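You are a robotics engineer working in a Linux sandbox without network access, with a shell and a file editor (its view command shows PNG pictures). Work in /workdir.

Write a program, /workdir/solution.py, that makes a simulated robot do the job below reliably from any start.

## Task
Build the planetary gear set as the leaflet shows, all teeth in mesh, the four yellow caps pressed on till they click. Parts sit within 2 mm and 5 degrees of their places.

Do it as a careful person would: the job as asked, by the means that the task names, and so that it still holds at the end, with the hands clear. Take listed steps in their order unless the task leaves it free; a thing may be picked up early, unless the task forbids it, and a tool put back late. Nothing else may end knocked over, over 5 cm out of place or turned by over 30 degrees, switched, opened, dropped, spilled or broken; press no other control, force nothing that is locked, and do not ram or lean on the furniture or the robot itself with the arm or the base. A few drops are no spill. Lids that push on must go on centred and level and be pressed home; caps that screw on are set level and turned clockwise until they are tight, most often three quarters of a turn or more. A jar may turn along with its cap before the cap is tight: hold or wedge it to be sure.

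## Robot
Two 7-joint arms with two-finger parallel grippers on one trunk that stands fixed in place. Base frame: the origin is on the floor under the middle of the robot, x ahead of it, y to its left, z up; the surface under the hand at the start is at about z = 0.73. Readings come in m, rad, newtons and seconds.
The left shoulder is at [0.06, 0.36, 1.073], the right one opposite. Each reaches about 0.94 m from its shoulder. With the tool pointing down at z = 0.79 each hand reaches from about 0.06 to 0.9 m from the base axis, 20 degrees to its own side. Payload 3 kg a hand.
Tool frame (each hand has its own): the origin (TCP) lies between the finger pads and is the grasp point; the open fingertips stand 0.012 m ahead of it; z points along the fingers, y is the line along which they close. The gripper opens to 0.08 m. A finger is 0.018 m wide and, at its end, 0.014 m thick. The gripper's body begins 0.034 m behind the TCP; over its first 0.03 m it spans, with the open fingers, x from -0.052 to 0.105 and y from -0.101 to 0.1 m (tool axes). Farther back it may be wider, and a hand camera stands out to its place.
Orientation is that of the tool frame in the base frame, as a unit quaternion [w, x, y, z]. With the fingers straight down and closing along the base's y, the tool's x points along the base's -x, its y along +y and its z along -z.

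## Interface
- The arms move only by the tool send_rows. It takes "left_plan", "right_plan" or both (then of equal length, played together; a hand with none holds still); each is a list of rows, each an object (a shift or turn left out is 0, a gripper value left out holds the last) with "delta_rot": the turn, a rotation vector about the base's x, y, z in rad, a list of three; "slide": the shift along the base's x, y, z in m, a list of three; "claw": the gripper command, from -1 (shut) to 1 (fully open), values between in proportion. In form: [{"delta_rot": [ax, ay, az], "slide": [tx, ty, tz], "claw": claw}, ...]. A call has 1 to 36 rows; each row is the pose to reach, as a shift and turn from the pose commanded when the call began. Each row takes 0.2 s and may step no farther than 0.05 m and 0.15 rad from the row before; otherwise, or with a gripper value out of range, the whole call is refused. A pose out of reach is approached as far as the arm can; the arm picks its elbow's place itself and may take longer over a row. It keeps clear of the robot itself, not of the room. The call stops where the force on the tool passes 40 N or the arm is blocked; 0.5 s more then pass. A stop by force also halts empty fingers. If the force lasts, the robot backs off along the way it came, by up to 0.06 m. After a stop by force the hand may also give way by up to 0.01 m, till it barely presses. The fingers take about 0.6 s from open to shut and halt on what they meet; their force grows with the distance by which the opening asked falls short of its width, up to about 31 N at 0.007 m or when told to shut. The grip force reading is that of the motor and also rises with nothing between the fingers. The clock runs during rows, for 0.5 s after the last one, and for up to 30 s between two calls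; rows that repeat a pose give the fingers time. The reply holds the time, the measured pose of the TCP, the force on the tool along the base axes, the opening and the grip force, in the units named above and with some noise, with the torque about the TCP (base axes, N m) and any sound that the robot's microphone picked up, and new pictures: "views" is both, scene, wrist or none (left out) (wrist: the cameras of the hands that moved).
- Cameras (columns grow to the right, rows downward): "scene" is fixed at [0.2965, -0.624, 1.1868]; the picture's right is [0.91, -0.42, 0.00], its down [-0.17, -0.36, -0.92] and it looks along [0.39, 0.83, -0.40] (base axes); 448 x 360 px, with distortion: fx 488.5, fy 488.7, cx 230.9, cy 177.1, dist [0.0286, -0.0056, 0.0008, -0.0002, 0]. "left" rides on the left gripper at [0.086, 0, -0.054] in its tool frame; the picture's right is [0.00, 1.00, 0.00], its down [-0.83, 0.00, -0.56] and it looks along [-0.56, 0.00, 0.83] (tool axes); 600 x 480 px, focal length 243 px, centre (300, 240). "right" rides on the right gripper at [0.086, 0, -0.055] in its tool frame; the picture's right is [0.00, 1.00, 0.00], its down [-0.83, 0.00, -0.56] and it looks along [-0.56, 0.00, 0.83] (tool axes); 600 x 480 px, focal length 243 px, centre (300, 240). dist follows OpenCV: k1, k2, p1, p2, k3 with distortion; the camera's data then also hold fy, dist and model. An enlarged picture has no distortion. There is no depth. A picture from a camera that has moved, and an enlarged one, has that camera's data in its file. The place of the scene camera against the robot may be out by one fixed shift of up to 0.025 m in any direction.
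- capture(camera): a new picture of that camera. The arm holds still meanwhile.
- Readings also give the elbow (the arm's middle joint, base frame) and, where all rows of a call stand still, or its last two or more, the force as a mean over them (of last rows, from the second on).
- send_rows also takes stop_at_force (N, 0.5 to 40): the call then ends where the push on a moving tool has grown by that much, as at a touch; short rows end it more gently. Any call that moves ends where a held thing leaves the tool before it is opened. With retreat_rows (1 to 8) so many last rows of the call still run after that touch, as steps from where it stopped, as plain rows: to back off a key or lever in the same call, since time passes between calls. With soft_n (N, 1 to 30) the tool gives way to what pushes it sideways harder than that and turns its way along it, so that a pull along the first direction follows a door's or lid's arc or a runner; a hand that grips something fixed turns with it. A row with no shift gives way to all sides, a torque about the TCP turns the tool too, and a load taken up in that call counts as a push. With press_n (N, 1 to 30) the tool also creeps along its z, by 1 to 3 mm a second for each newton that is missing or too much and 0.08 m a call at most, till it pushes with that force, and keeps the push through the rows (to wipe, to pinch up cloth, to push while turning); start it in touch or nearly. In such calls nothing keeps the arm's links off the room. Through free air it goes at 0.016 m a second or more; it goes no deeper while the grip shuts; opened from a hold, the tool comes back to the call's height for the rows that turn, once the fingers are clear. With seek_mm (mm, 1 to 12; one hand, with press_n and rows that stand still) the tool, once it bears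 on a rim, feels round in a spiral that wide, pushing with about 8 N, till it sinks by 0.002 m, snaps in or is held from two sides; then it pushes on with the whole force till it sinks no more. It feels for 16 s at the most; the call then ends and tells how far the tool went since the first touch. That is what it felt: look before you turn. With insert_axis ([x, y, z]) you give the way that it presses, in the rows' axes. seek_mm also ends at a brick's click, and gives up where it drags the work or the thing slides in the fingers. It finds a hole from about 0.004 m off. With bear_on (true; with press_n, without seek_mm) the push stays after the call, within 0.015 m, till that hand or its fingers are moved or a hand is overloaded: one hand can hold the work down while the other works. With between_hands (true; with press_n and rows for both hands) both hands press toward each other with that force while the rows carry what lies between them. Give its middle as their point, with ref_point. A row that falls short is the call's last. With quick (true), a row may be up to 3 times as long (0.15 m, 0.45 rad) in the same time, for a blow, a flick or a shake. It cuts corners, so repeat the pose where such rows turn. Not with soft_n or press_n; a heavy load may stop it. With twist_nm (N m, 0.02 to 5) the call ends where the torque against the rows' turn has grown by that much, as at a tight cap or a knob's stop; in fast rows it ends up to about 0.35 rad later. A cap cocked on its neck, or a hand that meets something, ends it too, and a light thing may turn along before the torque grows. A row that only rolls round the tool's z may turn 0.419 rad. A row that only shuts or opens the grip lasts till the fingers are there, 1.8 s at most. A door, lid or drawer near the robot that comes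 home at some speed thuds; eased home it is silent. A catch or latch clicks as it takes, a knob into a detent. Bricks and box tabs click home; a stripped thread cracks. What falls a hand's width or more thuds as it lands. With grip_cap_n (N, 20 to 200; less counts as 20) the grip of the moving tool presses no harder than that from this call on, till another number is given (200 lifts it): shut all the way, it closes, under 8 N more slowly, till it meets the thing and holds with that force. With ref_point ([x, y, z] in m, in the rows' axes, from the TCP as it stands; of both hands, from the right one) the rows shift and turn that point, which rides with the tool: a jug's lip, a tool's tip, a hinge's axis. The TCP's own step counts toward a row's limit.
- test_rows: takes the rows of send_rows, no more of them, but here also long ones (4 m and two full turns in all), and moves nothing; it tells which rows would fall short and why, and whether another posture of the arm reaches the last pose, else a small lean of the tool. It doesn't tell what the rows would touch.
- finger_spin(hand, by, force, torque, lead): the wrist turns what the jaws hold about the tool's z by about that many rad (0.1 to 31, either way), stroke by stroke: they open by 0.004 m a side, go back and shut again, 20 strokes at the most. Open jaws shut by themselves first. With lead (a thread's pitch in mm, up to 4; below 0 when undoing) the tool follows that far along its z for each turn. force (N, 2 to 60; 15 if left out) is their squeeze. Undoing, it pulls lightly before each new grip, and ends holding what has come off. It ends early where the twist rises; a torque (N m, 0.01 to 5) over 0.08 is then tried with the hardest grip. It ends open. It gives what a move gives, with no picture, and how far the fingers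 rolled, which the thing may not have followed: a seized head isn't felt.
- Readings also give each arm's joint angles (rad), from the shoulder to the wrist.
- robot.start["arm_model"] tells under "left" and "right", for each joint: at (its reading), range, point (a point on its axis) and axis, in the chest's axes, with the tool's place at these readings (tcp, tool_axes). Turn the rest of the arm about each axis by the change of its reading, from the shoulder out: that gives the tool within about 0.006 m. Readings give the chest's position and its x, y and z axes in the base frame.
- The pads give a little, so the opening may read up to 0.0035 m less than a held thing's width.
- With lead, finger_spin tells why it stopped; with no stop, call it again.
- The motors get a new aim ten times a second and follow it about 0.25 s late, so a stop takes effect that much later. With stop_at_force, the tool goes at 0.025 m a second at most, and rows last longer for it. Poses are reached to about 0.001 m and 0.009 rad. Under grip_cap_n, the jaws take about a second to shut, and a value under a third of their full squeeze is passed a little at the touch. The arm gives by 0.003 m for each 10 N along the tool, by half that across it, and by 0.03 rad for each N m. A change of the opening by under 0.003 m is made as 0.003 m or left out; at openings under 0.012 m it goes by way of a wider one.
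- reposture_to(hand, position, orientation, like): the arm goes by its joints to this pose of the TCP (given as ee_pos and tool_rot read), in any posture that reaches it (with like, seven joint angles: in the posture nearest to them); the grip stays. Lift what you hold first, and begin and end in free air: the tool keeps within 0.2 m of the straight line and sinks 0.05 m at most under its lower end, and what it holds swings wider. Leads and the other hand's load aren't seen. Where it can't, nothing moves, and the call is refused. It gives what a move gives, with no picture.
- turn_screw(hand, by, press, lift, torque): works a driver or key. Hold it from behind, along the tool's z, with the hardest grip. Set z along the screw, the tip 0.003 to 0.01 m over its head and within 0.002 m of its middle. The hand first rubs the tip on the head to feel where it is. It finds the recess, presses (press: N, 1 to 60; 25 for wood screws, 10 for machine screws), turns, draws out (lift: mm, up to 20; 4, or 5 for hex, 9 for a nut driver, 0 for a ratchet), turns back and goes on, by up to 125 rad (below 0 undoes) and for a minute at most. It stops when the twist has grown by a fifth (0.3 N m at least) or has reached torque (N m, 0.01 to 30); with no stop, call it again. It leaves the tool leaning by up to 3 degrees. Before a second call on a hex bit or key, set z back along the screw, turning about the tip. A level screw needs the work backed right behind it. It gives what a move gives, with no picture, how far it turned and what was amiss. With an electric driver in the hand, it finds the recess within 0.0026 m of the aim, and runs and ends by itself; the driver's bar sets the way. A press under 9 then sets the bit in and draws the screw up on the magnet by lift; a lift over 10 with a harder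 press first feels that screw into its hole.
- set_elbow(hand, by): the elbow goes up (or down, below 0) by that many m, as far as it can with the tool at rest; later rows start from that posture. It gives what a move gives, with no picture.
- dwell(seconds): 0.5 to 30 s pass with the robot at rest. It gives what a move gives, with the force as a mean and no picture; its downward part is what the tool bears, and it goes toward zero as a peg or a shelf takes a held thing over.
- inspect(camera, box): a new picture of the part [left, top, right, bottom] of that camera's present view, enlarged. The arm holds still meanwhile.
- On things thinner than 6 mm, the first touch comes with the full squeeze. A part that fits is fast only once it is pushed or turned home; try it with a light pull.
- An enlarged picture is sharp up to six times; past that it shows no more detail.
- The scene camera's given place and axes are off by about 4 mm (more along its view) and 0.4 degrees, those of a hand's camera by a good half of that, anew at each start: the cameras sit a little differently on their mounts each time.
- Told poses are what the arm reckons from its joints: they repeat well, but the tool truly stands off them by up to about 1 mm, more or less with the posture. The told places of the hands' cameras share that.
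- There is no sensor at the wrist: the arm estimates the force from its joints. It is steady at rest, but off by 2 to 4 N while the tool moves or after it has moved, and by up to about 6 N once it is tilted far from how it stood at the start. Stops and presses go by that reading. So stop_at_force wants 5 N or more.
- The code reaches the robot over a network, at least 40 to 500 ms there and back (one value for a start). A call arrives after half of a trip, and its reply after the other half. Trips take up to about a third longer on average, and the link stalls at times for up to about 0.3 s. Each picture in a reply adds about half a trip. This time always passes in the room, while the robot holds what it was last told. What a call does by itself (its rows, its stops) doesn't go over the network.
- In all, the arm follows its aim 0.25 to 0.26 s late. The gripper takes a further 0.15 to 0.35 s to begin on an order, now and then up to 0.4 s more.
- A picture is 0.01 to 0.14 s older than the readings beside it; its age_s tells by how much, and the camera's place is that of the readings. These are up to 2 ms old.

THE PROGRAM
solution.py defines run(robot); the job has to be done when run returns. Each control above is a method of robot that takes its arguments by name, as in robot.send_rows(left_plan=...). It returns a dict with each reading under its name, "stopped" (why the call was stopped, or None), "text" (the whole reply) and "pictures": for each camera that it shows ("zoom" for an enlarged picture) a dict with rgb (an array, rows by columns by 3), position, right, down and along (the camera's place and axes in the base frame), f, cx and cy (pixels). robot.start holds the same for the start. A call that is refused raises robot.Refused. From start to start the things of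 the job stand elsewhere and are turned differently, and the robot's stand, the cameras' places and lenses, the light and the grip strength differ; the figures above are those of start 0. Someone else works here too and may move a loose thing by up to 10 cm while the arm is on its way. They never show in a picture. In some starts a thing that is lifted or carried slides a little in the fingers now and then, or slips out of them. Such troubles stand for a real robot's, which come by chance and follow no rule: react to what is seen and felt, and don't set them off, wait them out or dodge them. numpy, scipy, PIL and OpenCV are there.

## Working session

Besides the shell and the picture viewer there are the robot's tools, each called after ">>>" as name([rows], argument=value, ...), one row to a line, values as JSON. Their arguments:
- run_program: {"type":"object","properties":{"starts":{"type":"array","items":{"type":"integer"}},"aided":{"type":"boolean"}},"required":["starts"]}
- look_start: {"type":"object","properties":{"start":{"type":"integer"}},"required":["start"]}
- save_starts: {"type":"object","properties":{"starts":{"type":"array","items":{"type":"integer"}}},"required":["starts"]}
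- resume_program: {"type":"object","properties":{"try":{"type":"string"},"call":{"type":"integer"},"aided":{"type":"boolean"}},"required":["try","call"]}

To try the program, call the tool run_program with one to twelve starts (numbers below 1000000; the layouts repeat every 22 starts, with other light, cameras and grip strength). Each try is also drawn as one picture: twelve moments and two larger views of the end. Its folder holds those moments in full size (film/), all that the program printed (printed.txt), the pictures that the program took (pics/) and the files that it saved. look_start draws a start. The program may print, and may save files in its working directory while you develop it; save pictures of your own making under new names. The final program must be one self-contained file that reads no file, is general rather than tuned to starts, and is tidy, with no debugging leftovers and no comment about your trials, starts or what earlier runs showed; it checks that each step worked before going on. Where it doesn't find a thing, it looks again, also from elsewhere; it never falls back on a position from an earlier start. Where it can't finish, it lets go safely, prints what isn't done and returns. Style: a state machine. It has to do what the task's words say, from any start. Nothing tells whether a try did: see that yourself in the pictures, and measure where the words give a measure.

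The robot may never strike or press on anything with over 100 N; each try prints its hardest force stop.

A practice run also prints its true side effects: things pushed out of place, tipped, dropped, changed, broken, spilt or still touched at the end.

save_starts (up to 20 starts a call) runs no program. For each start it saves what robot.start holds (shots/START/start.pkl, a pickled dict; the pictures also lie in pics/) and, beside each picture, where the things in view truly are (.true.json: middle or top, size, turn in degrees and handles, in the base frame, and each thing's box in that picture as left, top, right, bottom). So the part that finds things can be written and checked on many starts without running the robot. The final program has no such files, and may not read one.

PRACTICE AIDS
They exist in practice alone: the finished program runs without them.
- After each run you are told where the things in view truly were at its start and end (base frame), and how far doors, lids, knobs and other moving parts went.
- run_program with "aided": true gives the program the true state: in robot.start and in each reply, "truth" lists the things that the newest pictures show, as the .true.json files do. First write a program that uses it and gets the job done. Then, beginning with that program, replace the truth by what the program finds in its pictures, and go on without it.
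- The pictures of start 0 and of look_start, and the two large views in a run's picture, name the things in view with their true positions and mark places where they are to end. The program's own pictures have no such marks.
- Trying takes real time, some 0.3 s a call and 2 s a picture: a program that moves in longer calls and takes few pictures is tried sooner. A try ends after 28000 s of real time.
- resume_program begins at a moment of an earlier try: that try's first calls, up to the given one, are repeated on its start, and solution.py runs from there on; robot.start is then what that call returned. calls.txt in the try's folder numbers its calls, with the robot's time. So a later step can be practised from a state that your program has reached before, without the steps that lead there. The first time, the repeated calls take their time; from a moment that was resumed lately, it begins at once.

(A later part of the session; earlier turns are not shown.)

>>> run_program(starts=[22,26,27,28,33,35,36,38,39,40])

```text
start 22: the program ran to its end; ended at 748 s after 526 calls; force stops 0; side effects: none; picture: runs/014_start22/film.png
truly, at the start (base frame, m): planet carrier middle [0.707, 0.18, 0.77], turned -84.0 degrees; thrust ring middle [0.636, 0.339, 0.749], turned -87.0 degrees; sun gear middle [0.605, 0.588, 0.75], turned 36.0 degrees; ring gear middle [0.786, 0.506, 0.754], turned 96.0 degrees; carrier plate middle [0.792, 0.345, 0.746], turned 98.0 degrees; pilot bearing middle [0.577, 0.516, 0.744], turned 129.0 degrees; flanged bush middle [0.821, 0.04, 0.748], turned 78.0 degrees; planet gear middle [0.627, 0.059, 0.746], turned -87.0 degrees; flanged bush middle [0.672, -0.07, 0.748], turned 6.0 degrees; planet gear middle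 [0.827, -0.017, 0.746], turned 111.0 degrees; flanged bush middle [0.576, -0.116, 0.739], turned -18.0 degrees; planet gear middle [0.811, -0.12, 0.746], turned -20.0 degrees; flanged bush middle [0.74, -0.218, 0.739], turned 175.0 degrees; planet gear middle [0.76, 0.07, 0.744], turned -171.0 degrees; retaining cap middle [0.752, -0.022, 0.745], turned 95.0 degrees; retaining cap middle [0.763, -0.149, 0.745], turned -30.0 degrees
truly, at the end (base frame, m): planet carrier middle [0.707, 0.18, 0.77], turned -84.0 degrees; thrust ring middle [0.707, 0.18, 0.764], turned -128.0 degrees; sun gear middle [0.707, 0.18, 0.781], turned -84.0 degrees; ring gear middle [0.708, 0.181, 0.777], turned 56.0 degrees; carrier plate middle [0.707, 0.18, 0.788], turned 96.0 degrees; pilot bearing middle [0.707, 0.18, 0.802], turned 129.0 degrees; flanged bush middle [0.711, 0.151, 0.771], turned 18.0 degrees; planet gear middle [0.704, 0.21, 0.773], turned -123.0 degrees; flanged bush middle [0.737, 0.184, 0.771], turned 39.0 degrees; planet gear middle [0.711, 0.151, 0.773], turned 164.0 degrees; flanged bush middle [0.703, 0.21, 0.771], turned -75.0 degrees; planet gear middle [0.737, 0.184, 0.773], turned 49.0 degrees; flanged bush middle [0.677, 0.177, 0.771], turned 124.0 degrees; planet gear middle [0.678, 0.177, 0.773], turned 123.0 degrees; retaining cap middle [0.71, 0.15, 0.792], turned 43.0 degrees; retaining cap middle [0.704, 0.21, 0.792], turned -51.0 degrees
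Trouble: stopped in row 8 (left hand): the held thing left the tool; the commanded pose is now the measured one
The gear set is built.

start 26: the program ran to its end; ended at 899 s after 617 calls; force stops 0; side effects: none; picture: runs/014_start26/film.png
truly, at the start (base frame, m): planet carrier middle [0.725, 0.079, 0.77], turned -11.0 degrees; thrust ring middle [0.64, 0.24, 0.749], turned -90.0 degrees; sun gear middle [0.84, 0.262, 0.751], turned 104.0 degrees; ring gear middle [0.605, 0.411, 0.754], turned -34.0 degrees; carrier plate middle [0.74, 0.473, 0.746], turned -7.0 degrees; pilot bearing middle [0.834, 0.341, 0.743], turned 176.0 degrees; flanged bush middle [0.575, -0.262, 0.739], turned 78.0 degrees; planet gear middle [0.636, -0.313, 0.743], turned 99.0 degrees; flanged bush middle [0.605, -0.025, 0.743], turned -11.0 degrees; planet gear middle [0.618, -0.14, 0.746], turned -122.0 degrees; flanged bush middle [0.604, -0.09, 0.748], turned -148.0 degrees; planet gear middle [0.843, -0.206, 0.745], turned -34.0 degrees; flanged bush middle [0.694, -0.063, 0.748], turned -18.0 degrees; planet gear middle [0.644, -0.239, 0.746], turned 70.0 degrees; retaining cap middle [0.872, -0.156, 0.738], turned -150.0 degrees; retaining cap middle [0.833, -0.3, 0.745], turned -163.0 degrees
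truly, at the end (base frame, m): planet carrier middle [0.725, 0.079, 0.77], turned -11.0 degrees; thrust ring middle [0.725, 0.079, 0.764], turned -136.0 degrees; sun gear middle [0.725, 0.079, 0.781], turned 169.0 degrees; ring gear middle [0.725, 0.079, 0.777], turned -117.0 degrees; carrier plate middle [0.725, 0.08, 0.788], turned -101.0 degrees; pilot bearing middle [0.725, 0.079, 0.802], turned 89.0 degrees; planet gear middle [0.72, 0.05, 0.773], turned 91.0 degrees; flanged bush middle [0.696, 0.085, 0.771], turned 60.0 degrees; planet gear middle [0.731, 0.109, 0.773], turned -166.0 degrees; flanged bush middle [0.731, 0.109, 0.771], turned 168.0 degrees; planet gear middle [0.696, 0.085, 0.773], turned 106.0 degrees; flanged bush middle [0.755, 0.074, 0.771], turned -11.0 degrees; planet gear middle [0.755, 0.074, 0.773], turned 53.0 degrees; retaining cap middle [0.696, 0.085, 0.792], turned 8.0 degrees; retaining cap middle [0.754, 0.074, 0.792], turned -177.0 degrees; retaining cap middle [0.719, 0.05, 0.792], turned 161.0 degrees
Trouble: the sun gear has left the fingers
Trouble: stopped in row 8 (left hand): the held thing left the tool; the commanded pose is now the measured one
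Trouble: the fingers did not close on the ring gear as planned
The gear set is built.

start 27: the program ran to its end; ended at 1041 s after 580 calls; force stops 0; side effects: none; picture: runs/014_start27/film.png
truly, at the start (base frame, m): planet carrier middle [0.62, -0.015, 0.77], turned -90.0 degrees; thrust ring middle [0.592, 0.139, 0.749], turned -90.0 degrees; sun gear middle [0.544, 0.329, 0.754], turned 75.0 degrees; ring gear middle [0.701, 0.35, 0.754], turned -74.0 degrees; carrier plate middle [0.758, 0.093, 0.744], turned -8.0 degrees; pilot bearing middle [0.529, 0.131, 0.74], turned -99.0 degrees; flanged bush middle [0.791, -0.361, 0.743], turned -86.0 degrees; planet gear middle [0.677, -0.136, 0.746], turned -104.0 degrees; flanged bush middle [0.77, -0.268, 0.748], turned 19.0 degrees; planet gear middle [0.534, -0.323, 0.744], turned 150.0 degrees; flanged bush middle [0.609, -0.111, 0.738], turned 21.0 degrees; planet gear middle [0.652, -0.351, 0.746], turned 2.0 degrees; flanged bush middle [0.692, -0.295, 0.748], turned 167.0 degrees; planet gear middle [0.664, -0.403, 0.746], turned 136.0 degrees; retaining cap middle [0.777, -0.196, 0.745], turned 25.0 degrees; retaining cap middle [0.583, -0.334, 0.745], turned -150.0 degrees
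truly, at the end (base frame, m): planet carrier middle [0.62, -0.015, 0.77], turned -90.0 degrees; thrust ring middle [0.62, -0.015, 0.764], turned -111.0 degrees; sun gear middle [0.62, -0.015, 0.781], turned 67.0 degrees; ring gear middle [0.62, -0.014, 0.777], turned -122.0 degrees; carrier plate middle [0.62, -0.015, 0.788], turned 0.0 degrees; pilot bearing middle [0.62, -0.015, 0.802], turned -143.0 degrees; flanged bush middle [0.62, 0.015, 0.771], turned -70.0 degrees; planet gear middle [0.62, 0.015, 0.773], turned -24.0 degrees; flanged bush middle [0.65, -0.015, 0.771], turned 26.0 degrees; planet gear middle [0.59, -0.015, 0.773], turned 167.0 degrees; flanged bush middle [0.59, -0.015, 0.771], turned -176.0 degrees; planet gear middle [0.65, -0.015, 0.773], turned 41.0 degrees; flanged bush middle [0.62, -0.045, 0.771], turned -126.0 degrees; planet gear middle [0.62, -0.045, 0.773], turned -151.0 degrees; retaining cap middle [0.65, -0.015, 0.792], turned 9.0 degrees; retaining cap middle [0.62, 0.015, 0.792], turned -59.0 degrees
Trouble: stopped in row 5 (left hand): the held thing left the tool; the commanded pose is now the measured one
Trouble: stopped in row 4 (left hand): the held thing left the tool; the commanded pose is now the measured one
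The gear set is built.

start 28: the program ran to its end; ended at 888 s after 556 calls; force stops 0; side effects: none; picture: runs/014_start28/film.png
truly, at the start (base frame, m): planet carrier middle [0.72, 0.135, 0.77], turned -90.0 degrees; thrust ring middle [0.69, 0.29, 0.749], turned -90.0 degrees; sun gear middle [0.895, 0.462, 0.75], turned -37.0 degrees; ring gear middle [0.792, 0.333, 0.754], turned -12.0 degrees; carrier plate middle [0.646, 0.36, 0.746], turned 177.0 degrees; pilot bearing middle [0.695, 0.54, 0.739], turned -48.0 degrees; flanged bush middle [0.771, -0.078, 0.748], turned 180.0 degrees; planet gear middle [0.646, -0.268, 0.742], turned 85.0 degrees; flanged bush middle [0.746, -0.023, 0.748], turned 129.0 degrees; planet gear middle [0.826, 0.027, 0.742], turned -93.0 degrees; flanged bush middle [0.703, -0.254, 0.748], turned -178.0 degrees; planet gear middle [0.886, -0.094, 0.744], turned -164.0 degrees; flanged bush middle [0.832, -0.266, 0.743], turned -94.0 degrees; planet gear middle [0.627, -0.195, 0.742], turned -157.0 degrees; retaining cap middle [0.662, -0.129, 0.745], turned -23.0 degrees; retaining cap middle [0.695, -0.077, 0.745], turned -34.0 degrees
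truly, at the end (base frame, m): planet carrier middle [0.72, 0.135, 0.77], turned -90.0 degrees; thrust ring middle [0.72, 0.135, 0.764], turned -126.0 degrees; sun gear middle [0.72, 0.135, 0.781], turned -4.0 degrees; ring gear middle [0.721, 0.135, 0.777], turned -48.0 degrees; carrier plate middle [0.72, 0.135, 0.788], turned 90.0 degrees; pilot bearing middle [0.72, 0.135, 0.802], turned 177.0 degrees; flanged bush middle [0.72, 0.165, 0.771], turned 154.0 degrees; planet gear middle [0.75, 0.135, 0.773], turned 95.0 degrees; flanged bush middle [0.75, 0.135, 0.771], turned 153.0 degrees; planet gear middle [0.72, 0.165, 0.773], turned -176.0 degrees; flanged bush middle [0.72, 0.105, 0.771], turned -123.0 degrees; planet gear middle [0.69, 0.135, 0.773], turned 172.0 degrees; flanged bush middle [0.69, 0.135, 0.771], turned 4.0 degrees; planet gear middle [0.72, 0.105, 0.773], turned -97.0 degrees; retaining cap middle [0.75, 0.135, 0.792], turned 20.0 degrees; retaining cap middle [0.72, 0.105, 0.792], turned -90.0 degrees
The gear set is built.

start 33: the program ran to its end; ended at 856 s after 615 calls; force stops 0; side effects: none; picture: runs/014_start33/film.png
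truly, at the start (base frame, m): planet carrier middle [0.62, 0.085, 0.77], turned -90.0 degrees; thrust ring middle [0.587, 0.271, 0.749], turned -90.0 degrees; sun gear middle [0.66, 0.223, 0.751], turned 170.0 degrees; ring gear middle [0.787, 0.441, 0.753], turned 108.0 degrees; carrier plate middle [0.702, 0.304, 0.746], turned -90.0 degrees; pilot bearing middle [0.543, 0.388, 0.744], turned -122.0 degrees; flanged bush middle [0.791, -0.082, 0.743], turned 109.0 degrees; planet gear middle [0.744, -0.211, 0.746], turned -171.0 degrees; flanged bush middle [0.555, -0.316, 0.739], turned -110.0 degrees; planet gear middle [0.68, -0.316, 0.742], turned -151.0 degrees; flanged bush middle [0.778, -0.317, 0.743], turned 162.0 degrees; planet gear middle [0.533, -0.214, 0.743], turned 1.0 degrees; flanged bush middle [0.744, -0.167, 0.748], turned 98.0 degrees; planet gear middle [0.543, -0.034, 0.744], turned -122.0 degrees; retaining cap middle [0.736, 0.0, 0.736], turned 131.0 degrees; retaining cap middle [0.65, -0.186, 0.745], turned 102.0 degrees
truly, at the end (base frame, m): planet carrier middle [0.62, 0.085, 0.77], turned -90.0 degrees; thrust ring middle [0.62, 0.085, 0.764], turned -134.0 degrees; sun gear middle [0.62, 0.085, 0.781], turned -156.0 degrees; ring gear middle [0.62, 0.086, 0.777], turned 64.0 degrees; carrier plate middle [0.62, 0.085, 0.788], turned -90.0 degrees; pilot bearing middle [0.62, 0.085, 0.802], turned -157.0 degrees; flanged bush middle [0.59, 0.085, 0.771], turned -119.0 degrees; planet gear middle [0.65, 0.085, 0.773], turned -169.0 degrees; planet gear middle [0.62, 0.055, 0.773], turned 24.0 degrees; planet gear middle [0.62, 0.115, 0.773], turned 99.0 degrees; flanged bush middle [0.65, 0.085, 0.771], turned 74.0 degrees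; planet gear middle [0.59, 0.085, 0.773], turned 138.0 degrees; retaining cap middle [0.59, 0.085, 0.792], turned -59.0 degrees; retaining cap middle [0.62, 0.115, 0.792], turned 177.0 degrees; retaining cap middle [0.62, 0.055, 0.792], turned 145.0 degrees; retaining cap middle [0.65, 0.085, 0.792], turned 113.0 degrees
Trouble: stopped in row 1 (right hand): the held thing left the tool; the commanded pose is now the measured one
Trouble: stopped in row 4 (left hand): the held thing left the tool; the commanded pose is now the measured one
The gear set is built.

start 35: the program ran to its end; ended at 840 s after 510 calls; force stops 0; side effects: none; picture: runs/014_start35/film.png
truly, at the start (base frame, m): planet carrier middle [0.744, -0.027, 0.77], turned -110.0 degrees; thrust ring middle [0.642, 0.146, 0.749], turned -88.0 degrees; sun gear middle [0.597, 0.204, 0.754], turned -147.0 degrees; ring gear middle [0.58, 0.295, 0.753], turned -180.0 degrees; carrier plate middle [0.789, 0.172, 0.746], turned -1.0 degrees; pilot bearing middle [0.685, 0.108, 0.742], turned 179.0 degrees; flanged bush middle [0.575, -0.165, 0.743], turned -162.0 degrees; planet gear middle [0.819, -0.415, 0.743], turned -53.0 degrees; flanged bush middle [0.81, -0.219, 0.748], turned 19.0 degrees; planet gear middle [0.732, -0.174, 0.746], turned 15.0 degrees; flanged bush middle [0.596, -0.254, 0.748], turned 138.0 degrees; planet gear middle [0.587, -0.373, 0.746], turned -175.0 degrees; flanged bush middle [0.678, -0.294, 0.748], turned 148.0 degrees; planet gear middle [0.727, -0.398, 0.746], turned -12.0 degrees; retaining cap middle [0.77, -0.443, 0.736], turned -58.0 degrees; retaining cap middle [0.795, -0.277, 0.745], turned 86.0 degrees
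truly, at the end (base frame, m): planet carrier middle [0.744, -0.027, 0.77], turned -110.0 degrees; thrust ring middle [0.744, -0.027, 0.764], turned -121.0 degrees; sun gear middle [0.744, -0.027, 0.781], turned 160.0 degrees; ring gear middle [0.744, -0.026, 0.777], turned 111.0 degrees; carrier plate middle [0.744, -0.027, 0.788], turned -20.0 degrees; pilot bearing middle [0.744, -0.027, 0.802], turned -151.0 degrees; flanged bush middle [0.716, -0.017, 0.771], turned -171.0 degrees; planet gear middle [0.716, -0.017, 0.773], turned -59.0 degrees; flanged bush middle [0.772, -0.037, 0.771], turned -6.0 degrees; planet gear middle [0.734, -0.055, 0.773], turned 108.0 degrees; flanged bush middle [0.734, -0.055, 0.771], turned 174.0 degrees; planet gear middle [0.754, 0.001, 0.773], turned -96.0 degrees; flanged bush middle [0.754, 0.002, 0.771], turned -142.0 degrees; planet gear middle [0.772, -0.037, 0.773], turned -32.0 degrees; retaining cap middle [0.716, -0.017, 0.792], turned -143.0 degrees; retaining cap middle [0.772, -0.037, 0.792], turned 64.0 degrees
The gear set is built.

start 36: the program ran to its end; ended at 789 s after 484 calls; force stops 0; side effects: none; picture: runs/014_start36/film.png
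truly, at the start (base frame, m): planet carrier middle [0.589, 0.033, 0.77], turned 88.0 degrees; thrust ring middle [0.59, 0.19, 0.749], turned -90.0 degrees; sun gear middle [0.581, 0.441, 0.75], turned 149.0 degrees; ring gear middle [0.703, 0.279, 0.754], turned -87.0 degrees; carrier plate middle [0.756, 0.156, 0.746], turned 114.0 degrees; pilot bearing middle [0.537, 0.206, 0.743], turned -138.0 degrees; flanged bush middle [0.595, -0.199, 0.748], turned -59.0 degrees; planet gear middle [0.533, -0.29, 0.743], turned -139.0 degrees; flanged bush middle [0.63, -0.365, 0.739], turned 7.0 degrees; planet gear middle [0.538, -0.087, 0.743], turned -69.0 degrees; flanged bush middle [0.659, -0.193, 0.748], turned -117.0 degrees; planet gear middle [0.785, -0.296, 0.744], turned 171.0 degrees; flanged bush middle [0.725, -0.268, 0.748], turned -172.0 degrees; planet gear middle [0.66, -0.319, 0.746], turned -90.0 degrees; retaining cap middle [0.753, -0.369, 0.736], turned -35.0 degrees; retaining cap middle [0.621, -0.282, 0.745], turned 94.0 degrees
truly, at the end (base frame, m): planet carrier middle [0.589, 0.033, 0.77], turned 88.0 degrees; thrust ring middle [0.589, 0.033, 0.764], turned -105.0 degrees; sun gear middle [0.589, 0.033, 0.781], turned 21.0 degrees; ring gear middle [0.589, 0.034, 0.777], turned -117.0 degrees; carrier plate middle [0.589, 0.033, 0.788], turned 88.0 degrees; pilot bearing middle [0.589, 0.033, 0.802], turned 174.0 degrees; flanged bush middle [0.588, 0.003, 0.771], turned 0.0 degrees; planet gear middle [0.588, 0.004, 0.773], turned -55.0 degrees; planet gear middle [0.59, 0.063, 0.773], turned 48.0 degrees; flanged bush middle [0.59, 0.063, 0.771], turned -60.0 degrees; planet gear middle [0.56, 0.034, 0.773], turned 164.0 degrees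; flanged bush middle [0.619, 0.032, 0.771], turned -167.0 degrees; planet gear middle [0.619, 0.032, 0.773], turned -91.0 degrees; retaining cap middle [0.559, 0.034, 0.792], turned 52.0 degrees; retaining cap middle [0.619, 0.032, 0.792], turned 85.0 degrees; retaining cap middle [0.588, 0.003, 0.792], turned -57.0 degrees
Trouble: stopped in row 7 (right hand): the held thing left the tool; the commanded pose is now the measured one
The gear set is built.

start 38: the program ran to its end; ended at 684 s after 491 calls; force stops 0; side effects: none; picture: runs/014_start38/film.png
truly, at the start (base frame, m): planet carrier middle [0.609, 0.011, 0.77], turned 88.0 degrees; thrust ring middle [0.59, 0.195, 0.749], turned -92.0 degrees; sun gear middle [0.55, 0.418, 0.754], turned -112.0 degrees; ring gear middle [0.716, 0.391, 0.754], turned 21.0 degrees; carrier plate middle [0.729, 0.187, 0.746], turned 50.0 degrees; pilot bearing middle [0.536, 0.334, 0.741], turned 120.0 degrees; flanged bush middle [0.544, -0.118, 0.748], turned -169.0 degrees; planet gear middle [0.622, -0.223, 0.746], turned -56.0 degrees; flanged bush middle [0.679, -0.276, 0.748], turned -23.0 degrees; planet gear middle [0.682, -0.198, 0.746], turned -157.0 degrees; flanged bush middle [0.53, -0.229, 0.739], turned -81.0 degrees; planet gear middle [0.784, -0.195, 0.745], turned -98.0 degrees; flanged bush middle [0.707, -0.351, 0.748], turned -17.0 degrees; planet gear middle [0.768, -0.353, 0.746], turned 67.0 degrees; retaining cap middle [0.548, -0.159, 0.745], turned -71.0 degrees; retaining cap middle [0.546, -0.368, 0.736], turned -144.0 degrees
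truly, at the end (base frame, m): planet carrier middle [0.609, 0.011, 0.77], turned 88.0 degrees; thrust ring middle [0.609, 0.011, 0.764], turned -119.0 degrees; sun gear middle [0.609, 0.011, 0.781], turned -158.0 degrees; ring gear middle [0.608, 0.01, 0.777], turned -18.0 degrees; carrier plate middle [0.609, 0.011, 0.788], turned -1.0 degrees; pilot bearing middle [0.609, 0.011, 0.802], turned 76.0 degrees; flanged bush middle [0.608, -0.019, 0.771], turned -99.0 degrees; planet gear middle [0.639, 0.01, 0.773], turned -42.0 degrees; planet gear middle [0.609, 0.041, 0.773], turned -77.0 degrees; planet gear middle [0.579, 0.012, 0.773], turned -40.0 degrees; planet gear middle [0.608, -0.018, 0.773], turned 175.0 degrees; retaining cap middle [0.608, -0.019, 0.792], turned -16.0 degrees; retaining cap middle [0.579, 0.012, 0.792], turned -59.0 degrees; retaining cap middle [0.61, 0.041, 0.792], turned -100.0 degrees; retaining cap middle [0.639, 0.01, 0.792], turned 47.0 degrees; yellow test lead middle [0.653, -0.43, 0.733]
Trouble: stopped in row 11 (right hand): the held thing left the tool; the commanded pose is now the measured one
The gear set is built.

start 39: the program ran to its end; ended at 982 s after 593 calls; force stops 0; side effects: none; picture: runs/014_start39/film.png
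truly, at the start (base frame, m): planet carrier middle [0.67, 0.085, 0.77], turned -90.0 degrees; thrust ring middle [0.64, 0.24, 0.749], turned -90.0 degrees; sun gear middle [0.653, 0.376, 0.754], turned -175.0 degrees; ring gear middle [0.831, 0.444, 0.751], turned -84.0 degrees; carrier plate middle [0.791, 0.218, 0.746], turned 2.0 degrees; pilot bearing middle [0.802, 0.312, 0.744], turned 12.0 degrees; flanged bush middle [0.622, -0.328, 0.738], turned 4.0 degrees; planet gear middle [0.74, -0.029, 0.744], turned -116.0 degrees; flanged bush middle [0.779, -0.233, 0.748], turned -81.0 degrees; planet gear middle [0.741, -0.148, 0.746], turned 100.0 degrees; flanged bush middle [0.697, -0.193, 0.748], turned -96.0 degrees; planet gear middle [0.838, -0.194, 0.743], turned 67.0 degrees; flanged bush middle [0.595, -0.081, 0.748], turned 107.0 degrees; planet gear middle [0.601, -0.165, 0.746], turned 177.0 degrees; retaining cap middle [0.805, -0.277, 0.745], turned 30.0 degrees; retaining cap middle [0.801, -0.007, 0.736], turned -180.0 degrees
truly, at the end (base frame, m): planet carrier middle [0.67, 0.085, 0.77], turned -90.0 degrees; thrust ring middle [0.67, 0.085, 0.764], turned -118.0 degrees; sun gear middle [0.67, 0.085, 0.781], turned 132.0 degrees; ring gear middle [0.67, 0.085, 0.777], turned -139.0 degrees; carrier plate middle [0.67, 0.085, 0.788], turned 0.0 degrees; pilot bearing middle [0.67, 0.085, 0.802], turned -21.0 degrees; planet gear middle [0.67, 0.115, 0.773], turned -99.0 degrees; flanged bush middle [0.67, 0.115, 0.771], turned -5.0 degrees; planet gear middle [0.7, 0.085, 0.773], turned 93.0 degrees; flanged bush middle [0.7, 0.085, 0.771], turned -88.0 degrees; planet gear middle [0.64, 0.085, 0.773], turned 144.0 degrees; flanged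 bush middle [0.67, 0.055, 0.771], turned 166.0 degrees; planet gear middle [0.67, 0.055, 0.773], turned -102.0 degrees; retaining cap middle [0.7, 0.085, 0.792], turned 23.0 degrees; retaining cap middle [0.64, 0.085, 0.792], turned -13.0 degrees; retaining cap middle [0.67, 0.115, 0.792], turned 141.0 degrees
Trouble: stopped in row 1 (right hand): the held thing left the tool; the commanded pose is now the measured one
The gear set is built.

start 40: the program ran to its end; ended at 22 s after 14 calls; force stops 0; side effects: none; picture: runs/014_start40/film.png
truly, at the start (base frame, m): planet carrier middle [0.62, 0.185, 0.77], turned -90.0 degrees; thrust ring middle [0.59, 0.34, 0.749], turned -90.0 degrees; sun gear middle [0.527, 0.324, 0.751], turned 143.0 degrees; ring gear middle [0.788, 0.483, 0.753], turned -124.0 degrees; carrier plate middle [0.726, 0.33, 0.746], turned -33.0 degrees; pilot bearing middle [0.572, 0.547, 0.744], turned 85.0 degrees; flanged bush middle [0.629, -0.038, 0.748], turned 77.0 degrees; planet gear middle [0.548, -0.076, 0.746], turned 178.0 degrees; flanged bush middle [0.69, -0.229, 0.738], turned -177.0 degrees; planet gear middle [0.786, 0.047, 0.743], turned -137.0 degrees; flanged bush middle [0.791, -0.121, 0.743], turned -149.0 degrees; planet gear middle [0.687, -0.098, 0.746], turned -70.0 degrees; flanged bush middle [0.63, -0.127, 0.748], turned -179.0 degrees; planet gear middle [0.534, -0.138, 0.743], turned 15.0 degrees; retaining cap middle [0.673, 0.079, 0.736], turned -176.0 degrees; retaining cap middle [0.648, -0.17, 0.745], turned 57.0 degrees
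truly, at the end (base frame, m): planet carrier middle [0.62, 0.185, 0.77], turned -90.0 degrees; thrust ring middle [0.59, 0.34, 0.749], turned -90.0 degrees; sun gear middle [0.527, 0.324, 0.751], turned 143.0 degrees; ring gear middle [0.788, 0.483, 0.753], turned -124.0 degrees; carrier plate middle [0.726, 0.33, 0.746], turned -33.0 degrees; pilot bearing middle [0.572, 0.547, 0.744], turned 85.0 degrees; flanged bush middle [0.629, -0.038, 0.748], turned 77.0 degrees; planet gear middle [0.548, -0.076, 0.746], turned 178.0 degrees; flanged bush middle [0.69, -0.229, 0.738], turned -177.0 degrees; planet gear middle [0.786, 0.047, 0.743], turned -137.0 degrees; flanged bush middle [0.791, -0.121, 0.743], turned -149.0 degrees; planet gear middle [0.687, -0.098, 0.746], turned -70.0 degrees; flanged bush middle [0.63, -0.127, 0.748], turned -179.0 degrees; planet gear middle [0.534, -0.138, 0.743], turned 15.0 degrees; retaining cap middle [0.673, 0.079, 0.736], turned -176.0 degrees; retaining cap middle [0.648, -0.17, 0.745], turned 57.0 degrees
Not finished: the carrier was not found. Not in place: 1 x thrust ring, 1 x sun gear, 4 x bush, 4 x planet gea
```

```bash
cd /workdir; ls; wc -l src/*.py; ls runs | tail -15; cat runs/014_start40/log.txt | head -50; ls runs/014_start40/pics
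```

```text
backup
build.py
dev
pics
runs
shots
solution.py
src
start0
summ.py
   98 src/10_core.py
  112 src/20_shape.py
  108 src/25_parts.py
   97 src/27_kinds.py
   89 src/30_view.py
  164 src/35_fit.py
  271 src/40_chart.py
   80 src/50_hand.py
  227 src/55_plan.py
  138 src/60_arm.py
  577 src/70_job.py
   14 src/90_main.py
 1975 total
013_start2
013_start3
013_start7
013_start8
013_start9
014_start22
014_start26
014_start27
014_start28
014_start33
014_start35
014_start36
014_start38
014_start39
014_start40
== look_around None None call 0 t 0 rt 0
 #1 l t2 p [ 381.   359.3 1030.3] e [ 1.  -0.7  0.3] 0.2 F [0.0, -0.6, 0.0] gap 79.9/0N el 7/367 j 0.0,-0.7,-0.0   
 #2 r t5 p [ 379.3 -359.8 1029.2] e [-0.7  0.2 -0.8] 0.3 F [1.0, 1.0, -0.2] gap 79.9/0N el 21/-381 j 0.1,-0.7,-0.1   
 #3 l t7 p [ 378.6  360.3 1030. ] e [-1.4  0.3  0. ] 0.1 F [-0.5, -1.5, 0.7] gap 79.9/0N el 6/366 j 0.0,-0.5,-0.0   
 #5 l t9 p [ 550.4  270.4 1030. ] e [0.4 0.4 0. ] 0.4 F [-0.5, -0.2, 0.2] gap 79.9/0N el -6/350 j 0.1,-0.2,0.1   
 #7 l t11 p [ 380.6  359.5 1029.4] e [ 0.6 -0.5 -0.6] 0.5 F [0.6, -0.5, 0.7] gap 79.9/0N el 6/367 j 0.0,-0.7,-0.0   
 #8 r t13 p [ 380.  -360.5 1031.2] e [ 0.  -0.5  1.2] 0.2 F [-0.6, 0.8, -1.7] gap 79.9/0N el 16/-376 j 0.1,-0.5,-0.1   
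 #10 r t15 p [ 550.4 -271.  1030.2] e [ 0.4 -1.   0.2] 0.2 F [-1.9, -0.5, 0.6] gap 79.9/0N el -2/-354 j 0.2,-0.2,0.0   
 #12 r t18 p [ 379.2 -360.2 1029.5] e [-0.8 -0.2 -0.5] 0.4 F [0.7, 1.0, -0.6] gap 79.9/0N el 19/-379 j 0.1,-0.7,-0.1   
PRINT Not finished: the carrier was not found. Not in place: 1 x thrust ring, 1 x sun gear, 4 x bush, 4 x planet gear, 1 x ring gear, 1 x carrier plate, 4 x cap, 1 x pilot bearing.
 #13 r t20 p [ 379.2 -359.9 1080.2] e [0.  0.3 0.7] 0.2 F [-0.3, 0.1, -1.9] gap 79.9/0N el 23/-383 j 0.1,-0.8,-0.1   
 #14 r t22 p [ 380.  -359.8 1029.8] e [ 0.   0.2 -0.2] 0.3 F [0.2, 0.8, -0.7] gap 79.9/0N el 22/-382 j 0.1,-0.7,-0.1   
000_left.json
000_left.png
000_right.json
000_right.png
000_scene.json
000_scene.png
005_zoom.json
005_zoom.png
007_zoom.json
007_zoom.png
011_zoom.json
011_zoom.png
013_zoom.json
013_zoom.png
```

```bash
cd /workdir; cat src/40_chart.py
```

```text
# ---------------------------------------------------------------- the bench seen from above

COLOURS = {   # log(red / green) and log(blue / green), less those of the table top, and their spreads
    'table': (0.0, 0.0, 0.04, 0.05), 'wood': (0.33, -0.26, 0.05, 0.08), 'brass': (0.42, -0.75, 0.08, 0.18),
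    'yellow': (0.32, -1.3, 0.08, 0.3), 'copper': (0.65, -0.48, 0.15, 0.2), 'red': (1.15, -0.1, 0.25, 0.15),
    'grey': (0.15, 0.06, 0.06, 0.1), 'blue': (-0.3, 0.4, 0.2, 0.15), 'other': (0.0, 0.0, 3.0, 3.0)}
LABEL = {name: index for index, name in enumerate(('unseen', *COLOURS, 'known'))}
CORNER, CELLS = np.array([0.1, -0.8]), (1050, 1750)   # all maps have rows along x and 1 mm cells


def cell_of(points):
    index = np.rint((points[..., :2] - CORNER) / MM).astype(np.int32)
    return np.clip(index[..., 0], 0, CELLS[0] - 1), np.clip(index[..., 1], 0, CELLS[1] - 1)


def place_of(row, column, z):
    return np.array([*(CORNER + np.array([row, column]) * MM), z])


def disc(radius):
    return cv2.getStructuringElement(cv2.MORPH_ELLIPSE, (2 * round(radius / MM) + 1,) * 2)


def opened(mask, width):
    """The mask without all that is narrower than the width."""
    kernel = np.ones((round(width / MM) // 2 * 2 + 1,) * 2, np.uint8)
    return cv2.morphologyEx(mask.astype(np.uint8), cv2.MORPH_OPEN, kernel) > 0


def borders(mask):
    return cv2.findContours(mask.astype(np.uint8), cv2.RETR_EXTERNAL, cv2.CHAIN_APPROX_SIMPLE)[0]


def chroma(rgb):
    light = np.log(cv2.GaussianBlur(rgb.astype(np.float32), (0, 0), 0.8) + 6)
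    return light[..., ::2] - light[..., 1:2]


def table_chroma(views):
    """The greenest of the colours that fill much of the pictures: what this camera makes of the table top."""
    pixels = np.concatenate([chroma(view.rgb)[::6, ::6].reshape(-1, 2) for view in views])
    modes = []
    for centre in pixels[::len(pixels) // 60]:
        for _ in range(4):
            near = np.abs(pixels - centre).max(axis=1) < 0.05
            centre = pixels[near].mean(axis=0)
        modes.append((near.mean(), centre))
    most = max(share for share, _ in modes)
    return min((centre for share, centre in modes if share > 0.3 * most), key=lambda centre: centre[0])


def colour_labels(view, known=()):
    """The colour of each pixel, with the known things (each given by points on it) blotted out."""
    model = np.array(list(COLOURS.values()), np.float32)
    if view.labels is None:
        apart = ((chroma(view.rgb) - view.table_chroma)[..., None, :] - model[:, :2]) / model[:, 2:]
        view.labels = 1 + np.argmin((apart ** 2).sum(axis=-1) + 2 * np.log(model[:, 2:].prod(axis=1)), axis=-1)
    labels = view.labels.astype(np.uint8)
    for points in known:
        points = points[view.camera.local(points)[:, 2] > 30 * MM]
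        if len(points):
            hull = cv2.convexHull(view.project(points).astype(np.int32))
            cv2.fillConvexPoly(labels, hull, LABEL['known'])
            cv2.polylines(labels, [hull], True, LABEL['known'], 2 + round(5 * MM * view.scale(points.mean(axis=0))))
    return labels


def from_above(view, image, z):
    """An image of the view's size, laid out on the map as if all of it lay at the height z."""
    K = np.array([[view.f, 0, view.centre[0]], [0, view.f, view.centre[1]], [0, 0, 1]])
    plane = np.column_stack([[0, MM, 0], [MM, 0, 0], place_of(0, 0, z) - view.camera.p])
    return cv2.warpPerspective(image, K @ view.camera.R.T @ plane, CELLS[::-1],
                               flags=cv2.INTER_NEAREST | cv2.WARP_INVERSE_MAP)


def chart(views, z, known=()):
    """The map of colours, each cell taken from the view that looks at it most closely and steeply."""
    labels, best = np.zeros(CELLS, np.uint8), np.zeros(CELLS, np.float32)
    for view in views:
        height, width = view.rgb.shape[:2]
        steepness = -view.rays(np.dstack(np.meshgrid(np.arange(width), np.arange(height))))[..., 2]
        worth = from_above(view, (view.f * steepness ** 3 / (view.camera.p[2] - z)).astype(np.float32), z)
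        better = worth > best
        best[better] = worth[better]
        labels[better] = from_above(view, colour_labels(view, known), z)[better]
    return labels


def carrier_guesses(views):
    """Rough poses of the carrier from the blue patches of its base's size, the nearest first."""
    blue = opened(chart(views, TABLE + 12 * MM) == LABEL['blue'], 7 * MM).astype(np.uint8)
    poses = []
    for border in borders(cv2.morphologyEx(blue, cv2.MORPH_CLOSE, disc(15 * MM))):
        (column, row), sides, angle = cv2.minAreaRect(border)
        if 60 < min(sides) and 110 < max(sides) < 220:
            poses.append(Pose(place_of(row, column, TABLE), turn(UP * -rad(angle))))
    return sorted(poses, key=lambda pose: pose.p[0])


def coloured_spots(view, kind, known, region):
    """Places in the region that have the colour and about the size of the kind, each with a score up to 1."""
    z = TABLE + 6 * MM + kind.height / 2
    labels = from_above(view, colour_labels(view, known), z)
    column, row, width, height = cv2.boundingRect(labels)
    window = np.s_[row:row + height, column:column + width]
    mask = ((labels == LABEL[kind.colour]) & region)[window].astype(np.float32)
    radius = 0.7 * kind.radius if kind is PLATE else kind.radius
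    r = np.hypot(*np.meshgrid(*[span(-radius - 12 * MM, radius + 12 * MM, MM)] * 2))
    body = (r < radius) & (r > (radius - 8 * MM if kind is RING else 0))
    rim = (r > radius + 5 * MM) & (r < radius + 12 * MM)
    score = cv2.filter2D(mask, -1, (body / body.sum() - rim / rim.sum()).astype(np.float32),
                         borderType=cv2.BORDER_CONSTANT)
    whole = cv2.erode((labels > 0).astype(np.uint8), np.ones((31, 31), np.uint8))[window] > 0
    peaks = whole & (score > 0.3) & (score == cv2.dilate(score, np.ones((21, 21), np.uint8)))
    return [(float(score[i, j]), place_of(row + i, column + j, z)) for i, j in np.argwhere(peaks)]


class Relief:
    """A map of heights that tells how far things stay clear and what is hidden."""

    def __init__(self, heights):
        self.heights = cv2.morphologyEx(heights, cv2.MORPH_CLOSE, np.ones((3, 3), np.uint8))
        self.widened = {0: self.heights}

    def over(self, points, margin=0):
        """Height of the points over all that lies within the margin of them; below 0, edges don't count."""
        if margin not in self.widened:
            self.widened[margin] = (cv2.dilate if margin > 0 else cv2.erode)(self.heights, disc(abs(margin)))
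        return points[..., 2] - self.widened[margin][cell_of(points)]

    def clearance(self, p, R, points, margin):
        """For each of many placements (origins p, axes R) of some points, the least height over the relief."""
        least = [self.over(p[i:i + 400, None] + points @ R[i:i + 400].transpose(0, 2, 1), margin).min(axis=1)
                 for i in range(0, len(p), 400)]
        return np.concatenate(least + [np.zeros(0)])

    def landing(self, eye, point, height):
        """Where the middle of a thing of this height is, if it rests on the relief and is seen toward the point."""
        ray = point + np.outer(span(-0.08, 0.01, MM), unit(point - eye))
        return ray[np.argmax(np.append(self.over(ray[:-1]) < height / 2, True))]

    def floors(self, point, radius):
        """The lowest and the highest level near a point on which a part may rest."""
        levels = -self.over(lattice(*[span(-radius, radius, 2 * MM)] * 2, [0]) + [*point[:2], 0])
        return np.minimum(np.percentile(levels, [2, 98]), TABLE + 63 * MM)

    def hides(self, points, view):
        ray = points + unit(view.camera.p - points) * span(2 * MM, 70 * MM, 2 * MM)[:, None, None]
        return (self.over(ray) < -1.5 * MM).any(axis=0)


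class Bench:
    """All that is known of the bench: what is fixed on it, the carrier with its parts, and the loose parts."""

    LEAFLET_SLOPE = 2.0
    CABLE_HEIGHT = 12 * MM

    def __init__(self):
        self.ground = np.full(CELLS, TABLE, np.float32)   # table, boards, leaflet and walls
        self.top = np.ones(CELLS, bool)                   # where the table top is
        self.bare = np.zeros(CELLS, bool)                 # where it was seen with nothing on it
        self.clutter = np.zeros(CELLS, bool)              # cables and whatever else is no known part
        self.carrier = None
        self.seats = []                                   # (kind, pin) of the parts that are in place
        self.loose = []
        self.posts = []                                   # where the thrust ring's stand is
        self.mesh = 0j                                    # its angle is the phase of the gears' teeth

    def seat(self, kind, pin, phase=None):
        """The pose of a part that is in place; a gear is turned so that it meshes with the others."""
        phase = np.angle(self.mesh) if phase is None else phase
        spin = {SUN: phase / 16, PLANET: (pin or 0) * np.pi / 2 - (np.pi + phase) / 14, RING: -phase / 44}.get(kind, 0)
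        return self.carrier.pose @ Pose(seat_place(kind, pin), turn(UP * spin))

    def note_teeth(self, view, hidden):
        """Adds what a picture shows of the seated gears' teeth to what is known of their phase."""
        phases = np.arange(16) * np.pi / 8
        reach = max(1.5, 0.3 * MM * view.scale(self.carrier.middle))
        for kind, pin in self.seats:
            if kind in (SUN, PLANET):
                scores = [evidence([Matches(view, kind.shape, self.seat(kind, pin, phase), reach, hidden)])
                          for phase in phases]
                self.mesh += np.clip(max(scores) - np.median(scores) - 2, 0, 8) * np.exp(1j * phases[np.argmax(scores)])

    def seated(self):
        return [Part(kind, self.seat(kind, pin)) for kind, pin in self.seats]

    def parts(self):
        return [self.carrier] * bool(self.carrier) + self.seated() + self.loose

    def outlines(self):
        return [part.outline for part in self.parts()]

    def next_seat(self):
        """The kind of part that the leaflet wants next, and its pin (None for the middle)."""
        pins = sorted(range(4), key=lambda pin: -self.seat(BUSH, pin).p[0])
        steps = [(kind, pin) for kind in LEAFLET_ORDER for pin in (pins if kind.count > 1 else [None])]
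        return next((step for step in steps if step not in self.seats), (None, None))

    def missing(self):
        """The kinds of which not all parts are known, the largest first."""
        kinds = [part.kind for part in self.parts()]
        return sorted((kind for kind in LEAFLET_ORDER if kinds.count(kind) < kind.count), key=lambda kind: -kind.size)

    def add_loose(self, part):
        """Notes a part, if one was found, and with the thrust ring the stand that it waits on."""
        if part is None:
            return
        self.loose.append(part)
        if part.kind is THRUST and not self.posts and abs(part.pose.p[2] - BOARD - THRUST_STAND) < 3 * MM:
            grid = lattice(span(-11, 11, 1), span(-11, 11, 1), [0]) * MM
            r = np.linalg.norm(grid, axis=1)
            self.posts = [part.pose.p + grid[r < 11 * MM], part.pose.p + grid[r < 5 * MM] + UP * THRUST.height]

    def map_fixtures(self, views):
        """Finds the boards, and takes all that is bulky and ends the table top for the slanted leaflet or a wall."""
        boards = np.zeros(CELLS, np.uint8)
        for border in borders(opened(chart(views, BOARD, self.outlines()) == LABEL['wood'], 15 * MM)):
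            if cv2.contourArea(border) > 130 ** 2:
                cv2.fillConvexPoly(boards, np.rint(cv2.boxPoints(cv2.minAreaRect(border))).astype(np.int32), 1)
        labels = chart(views, TABLE, self.outlines())
        bare = cv2.medianBlur((labels == LABEL['table']).astype(np.uint8), 5) > 0
        bulky = opened(~(bare | (labels == LABEL['known']) | (boards > 0)), 50 * MM)
        _, regions = cv2.connectedComponents((~bulky).astype(np.uint8))
        top = opened(regions == regions[cell_of(self.carrier.pose.p)], 50 * MM)
        behind = np.cumsum(~top & (np.cumsum(top, axis=0) > 0), axis=0) > 0
        rise = behind * (8 * MM + self.LEAFLET_SLOPE * MM * np.cumsum(behind, axis=0))
        self.top = top & ~behind
        self.bare = self.top & bare
        self.ground = (TABLE + np.where(top.any(axis=0), rise, 2.0)).astype(np.float32)
        self.ground[self.top & (boards > 0)] = BOARD

    def map_clutter(self, views):
        labels = chart(views, TABLE + 4 * MM, self.outlines())
        strange = opened(~np.isin(labels, [LABEL[name] for name in ('table', 'wood', 'known')]), 5 * MM)
        self.clutter = np.where(labels > 0, strange, self.clutter) & self.top

    def spots(self, views, kind):
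        """Places where an unknown part of the kind may lie, the likeliest first."""
        region = cv2.erode(self.top.astype(np.uint8), np.ones((11, 11), np.uint8)) > 0
        known = [part.outline for part in self.parts() if part in self.loose or part.kind.colour == kind.colour]
        if kind.colour == 'grey':
            known.append(self.carrier.pose(CARRIER.surface[CARRIER.surface[:, 2] > 20 * MM][::10]))
        relief = self.relief(clutter=False)
        off_boards = cv2.distanceTransform((self.ground != np.float32(BOARD)).astype(np.uint8), cv2.DIST_L2, 5) * MM
        found = [(score - 2 * min(off_boards[cell_of(point)], 0.15), relief.landing(view.camera.p, point, kind.height))
                 for view in views for score, point in coloured_spots(view, kind, known, region)]
        points = []
        for _, point in sorted(found, key=lambda spot: -spot[0]):
            if all(np.linalg.norm((point - other)[:2]) > max(kind.radius, 14 * MM) for other in points):
                points.append(point)
        return points

    def relief(self, *without, clutter=True):
        heights = self.ground.copy()
        if clutter:
            heights[self.clutter] += self.CABLE_HEIGHT
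        points = [part.pose(part.kind.surface) for part in self.parts() if part not in without] + self.posts
        points = np.concatenate(points + [np.zeros((1, 3))]).astype(np.float32)
        np.maximum.at(heights, cell_of(points), points[:, 2])
        return Relief(heights)

    def free_spot(self):
        """A bare place in front of the carrier, where either hand can put a part down."""
        bare = self.bare & ~self.clutter & (self.relief().heights < TABLE + MM)
        room = cv2.distanceTransform(bare.astype(np.uint8), cv2.DIST_L2, 5)[::5, ::5] * MM
        places = CORNER + np.dstack(np.indices(room.shape)) * 5 * MM
        away = np.linalg.norm(places - [0.45, self.carrier.pose.p[1] / 2], axis=2)
        return np.append(places.reshape(-1, 2)[np.argmax(np.minimum(room, 0.1) - 0.2 * away)], TABLE)
```

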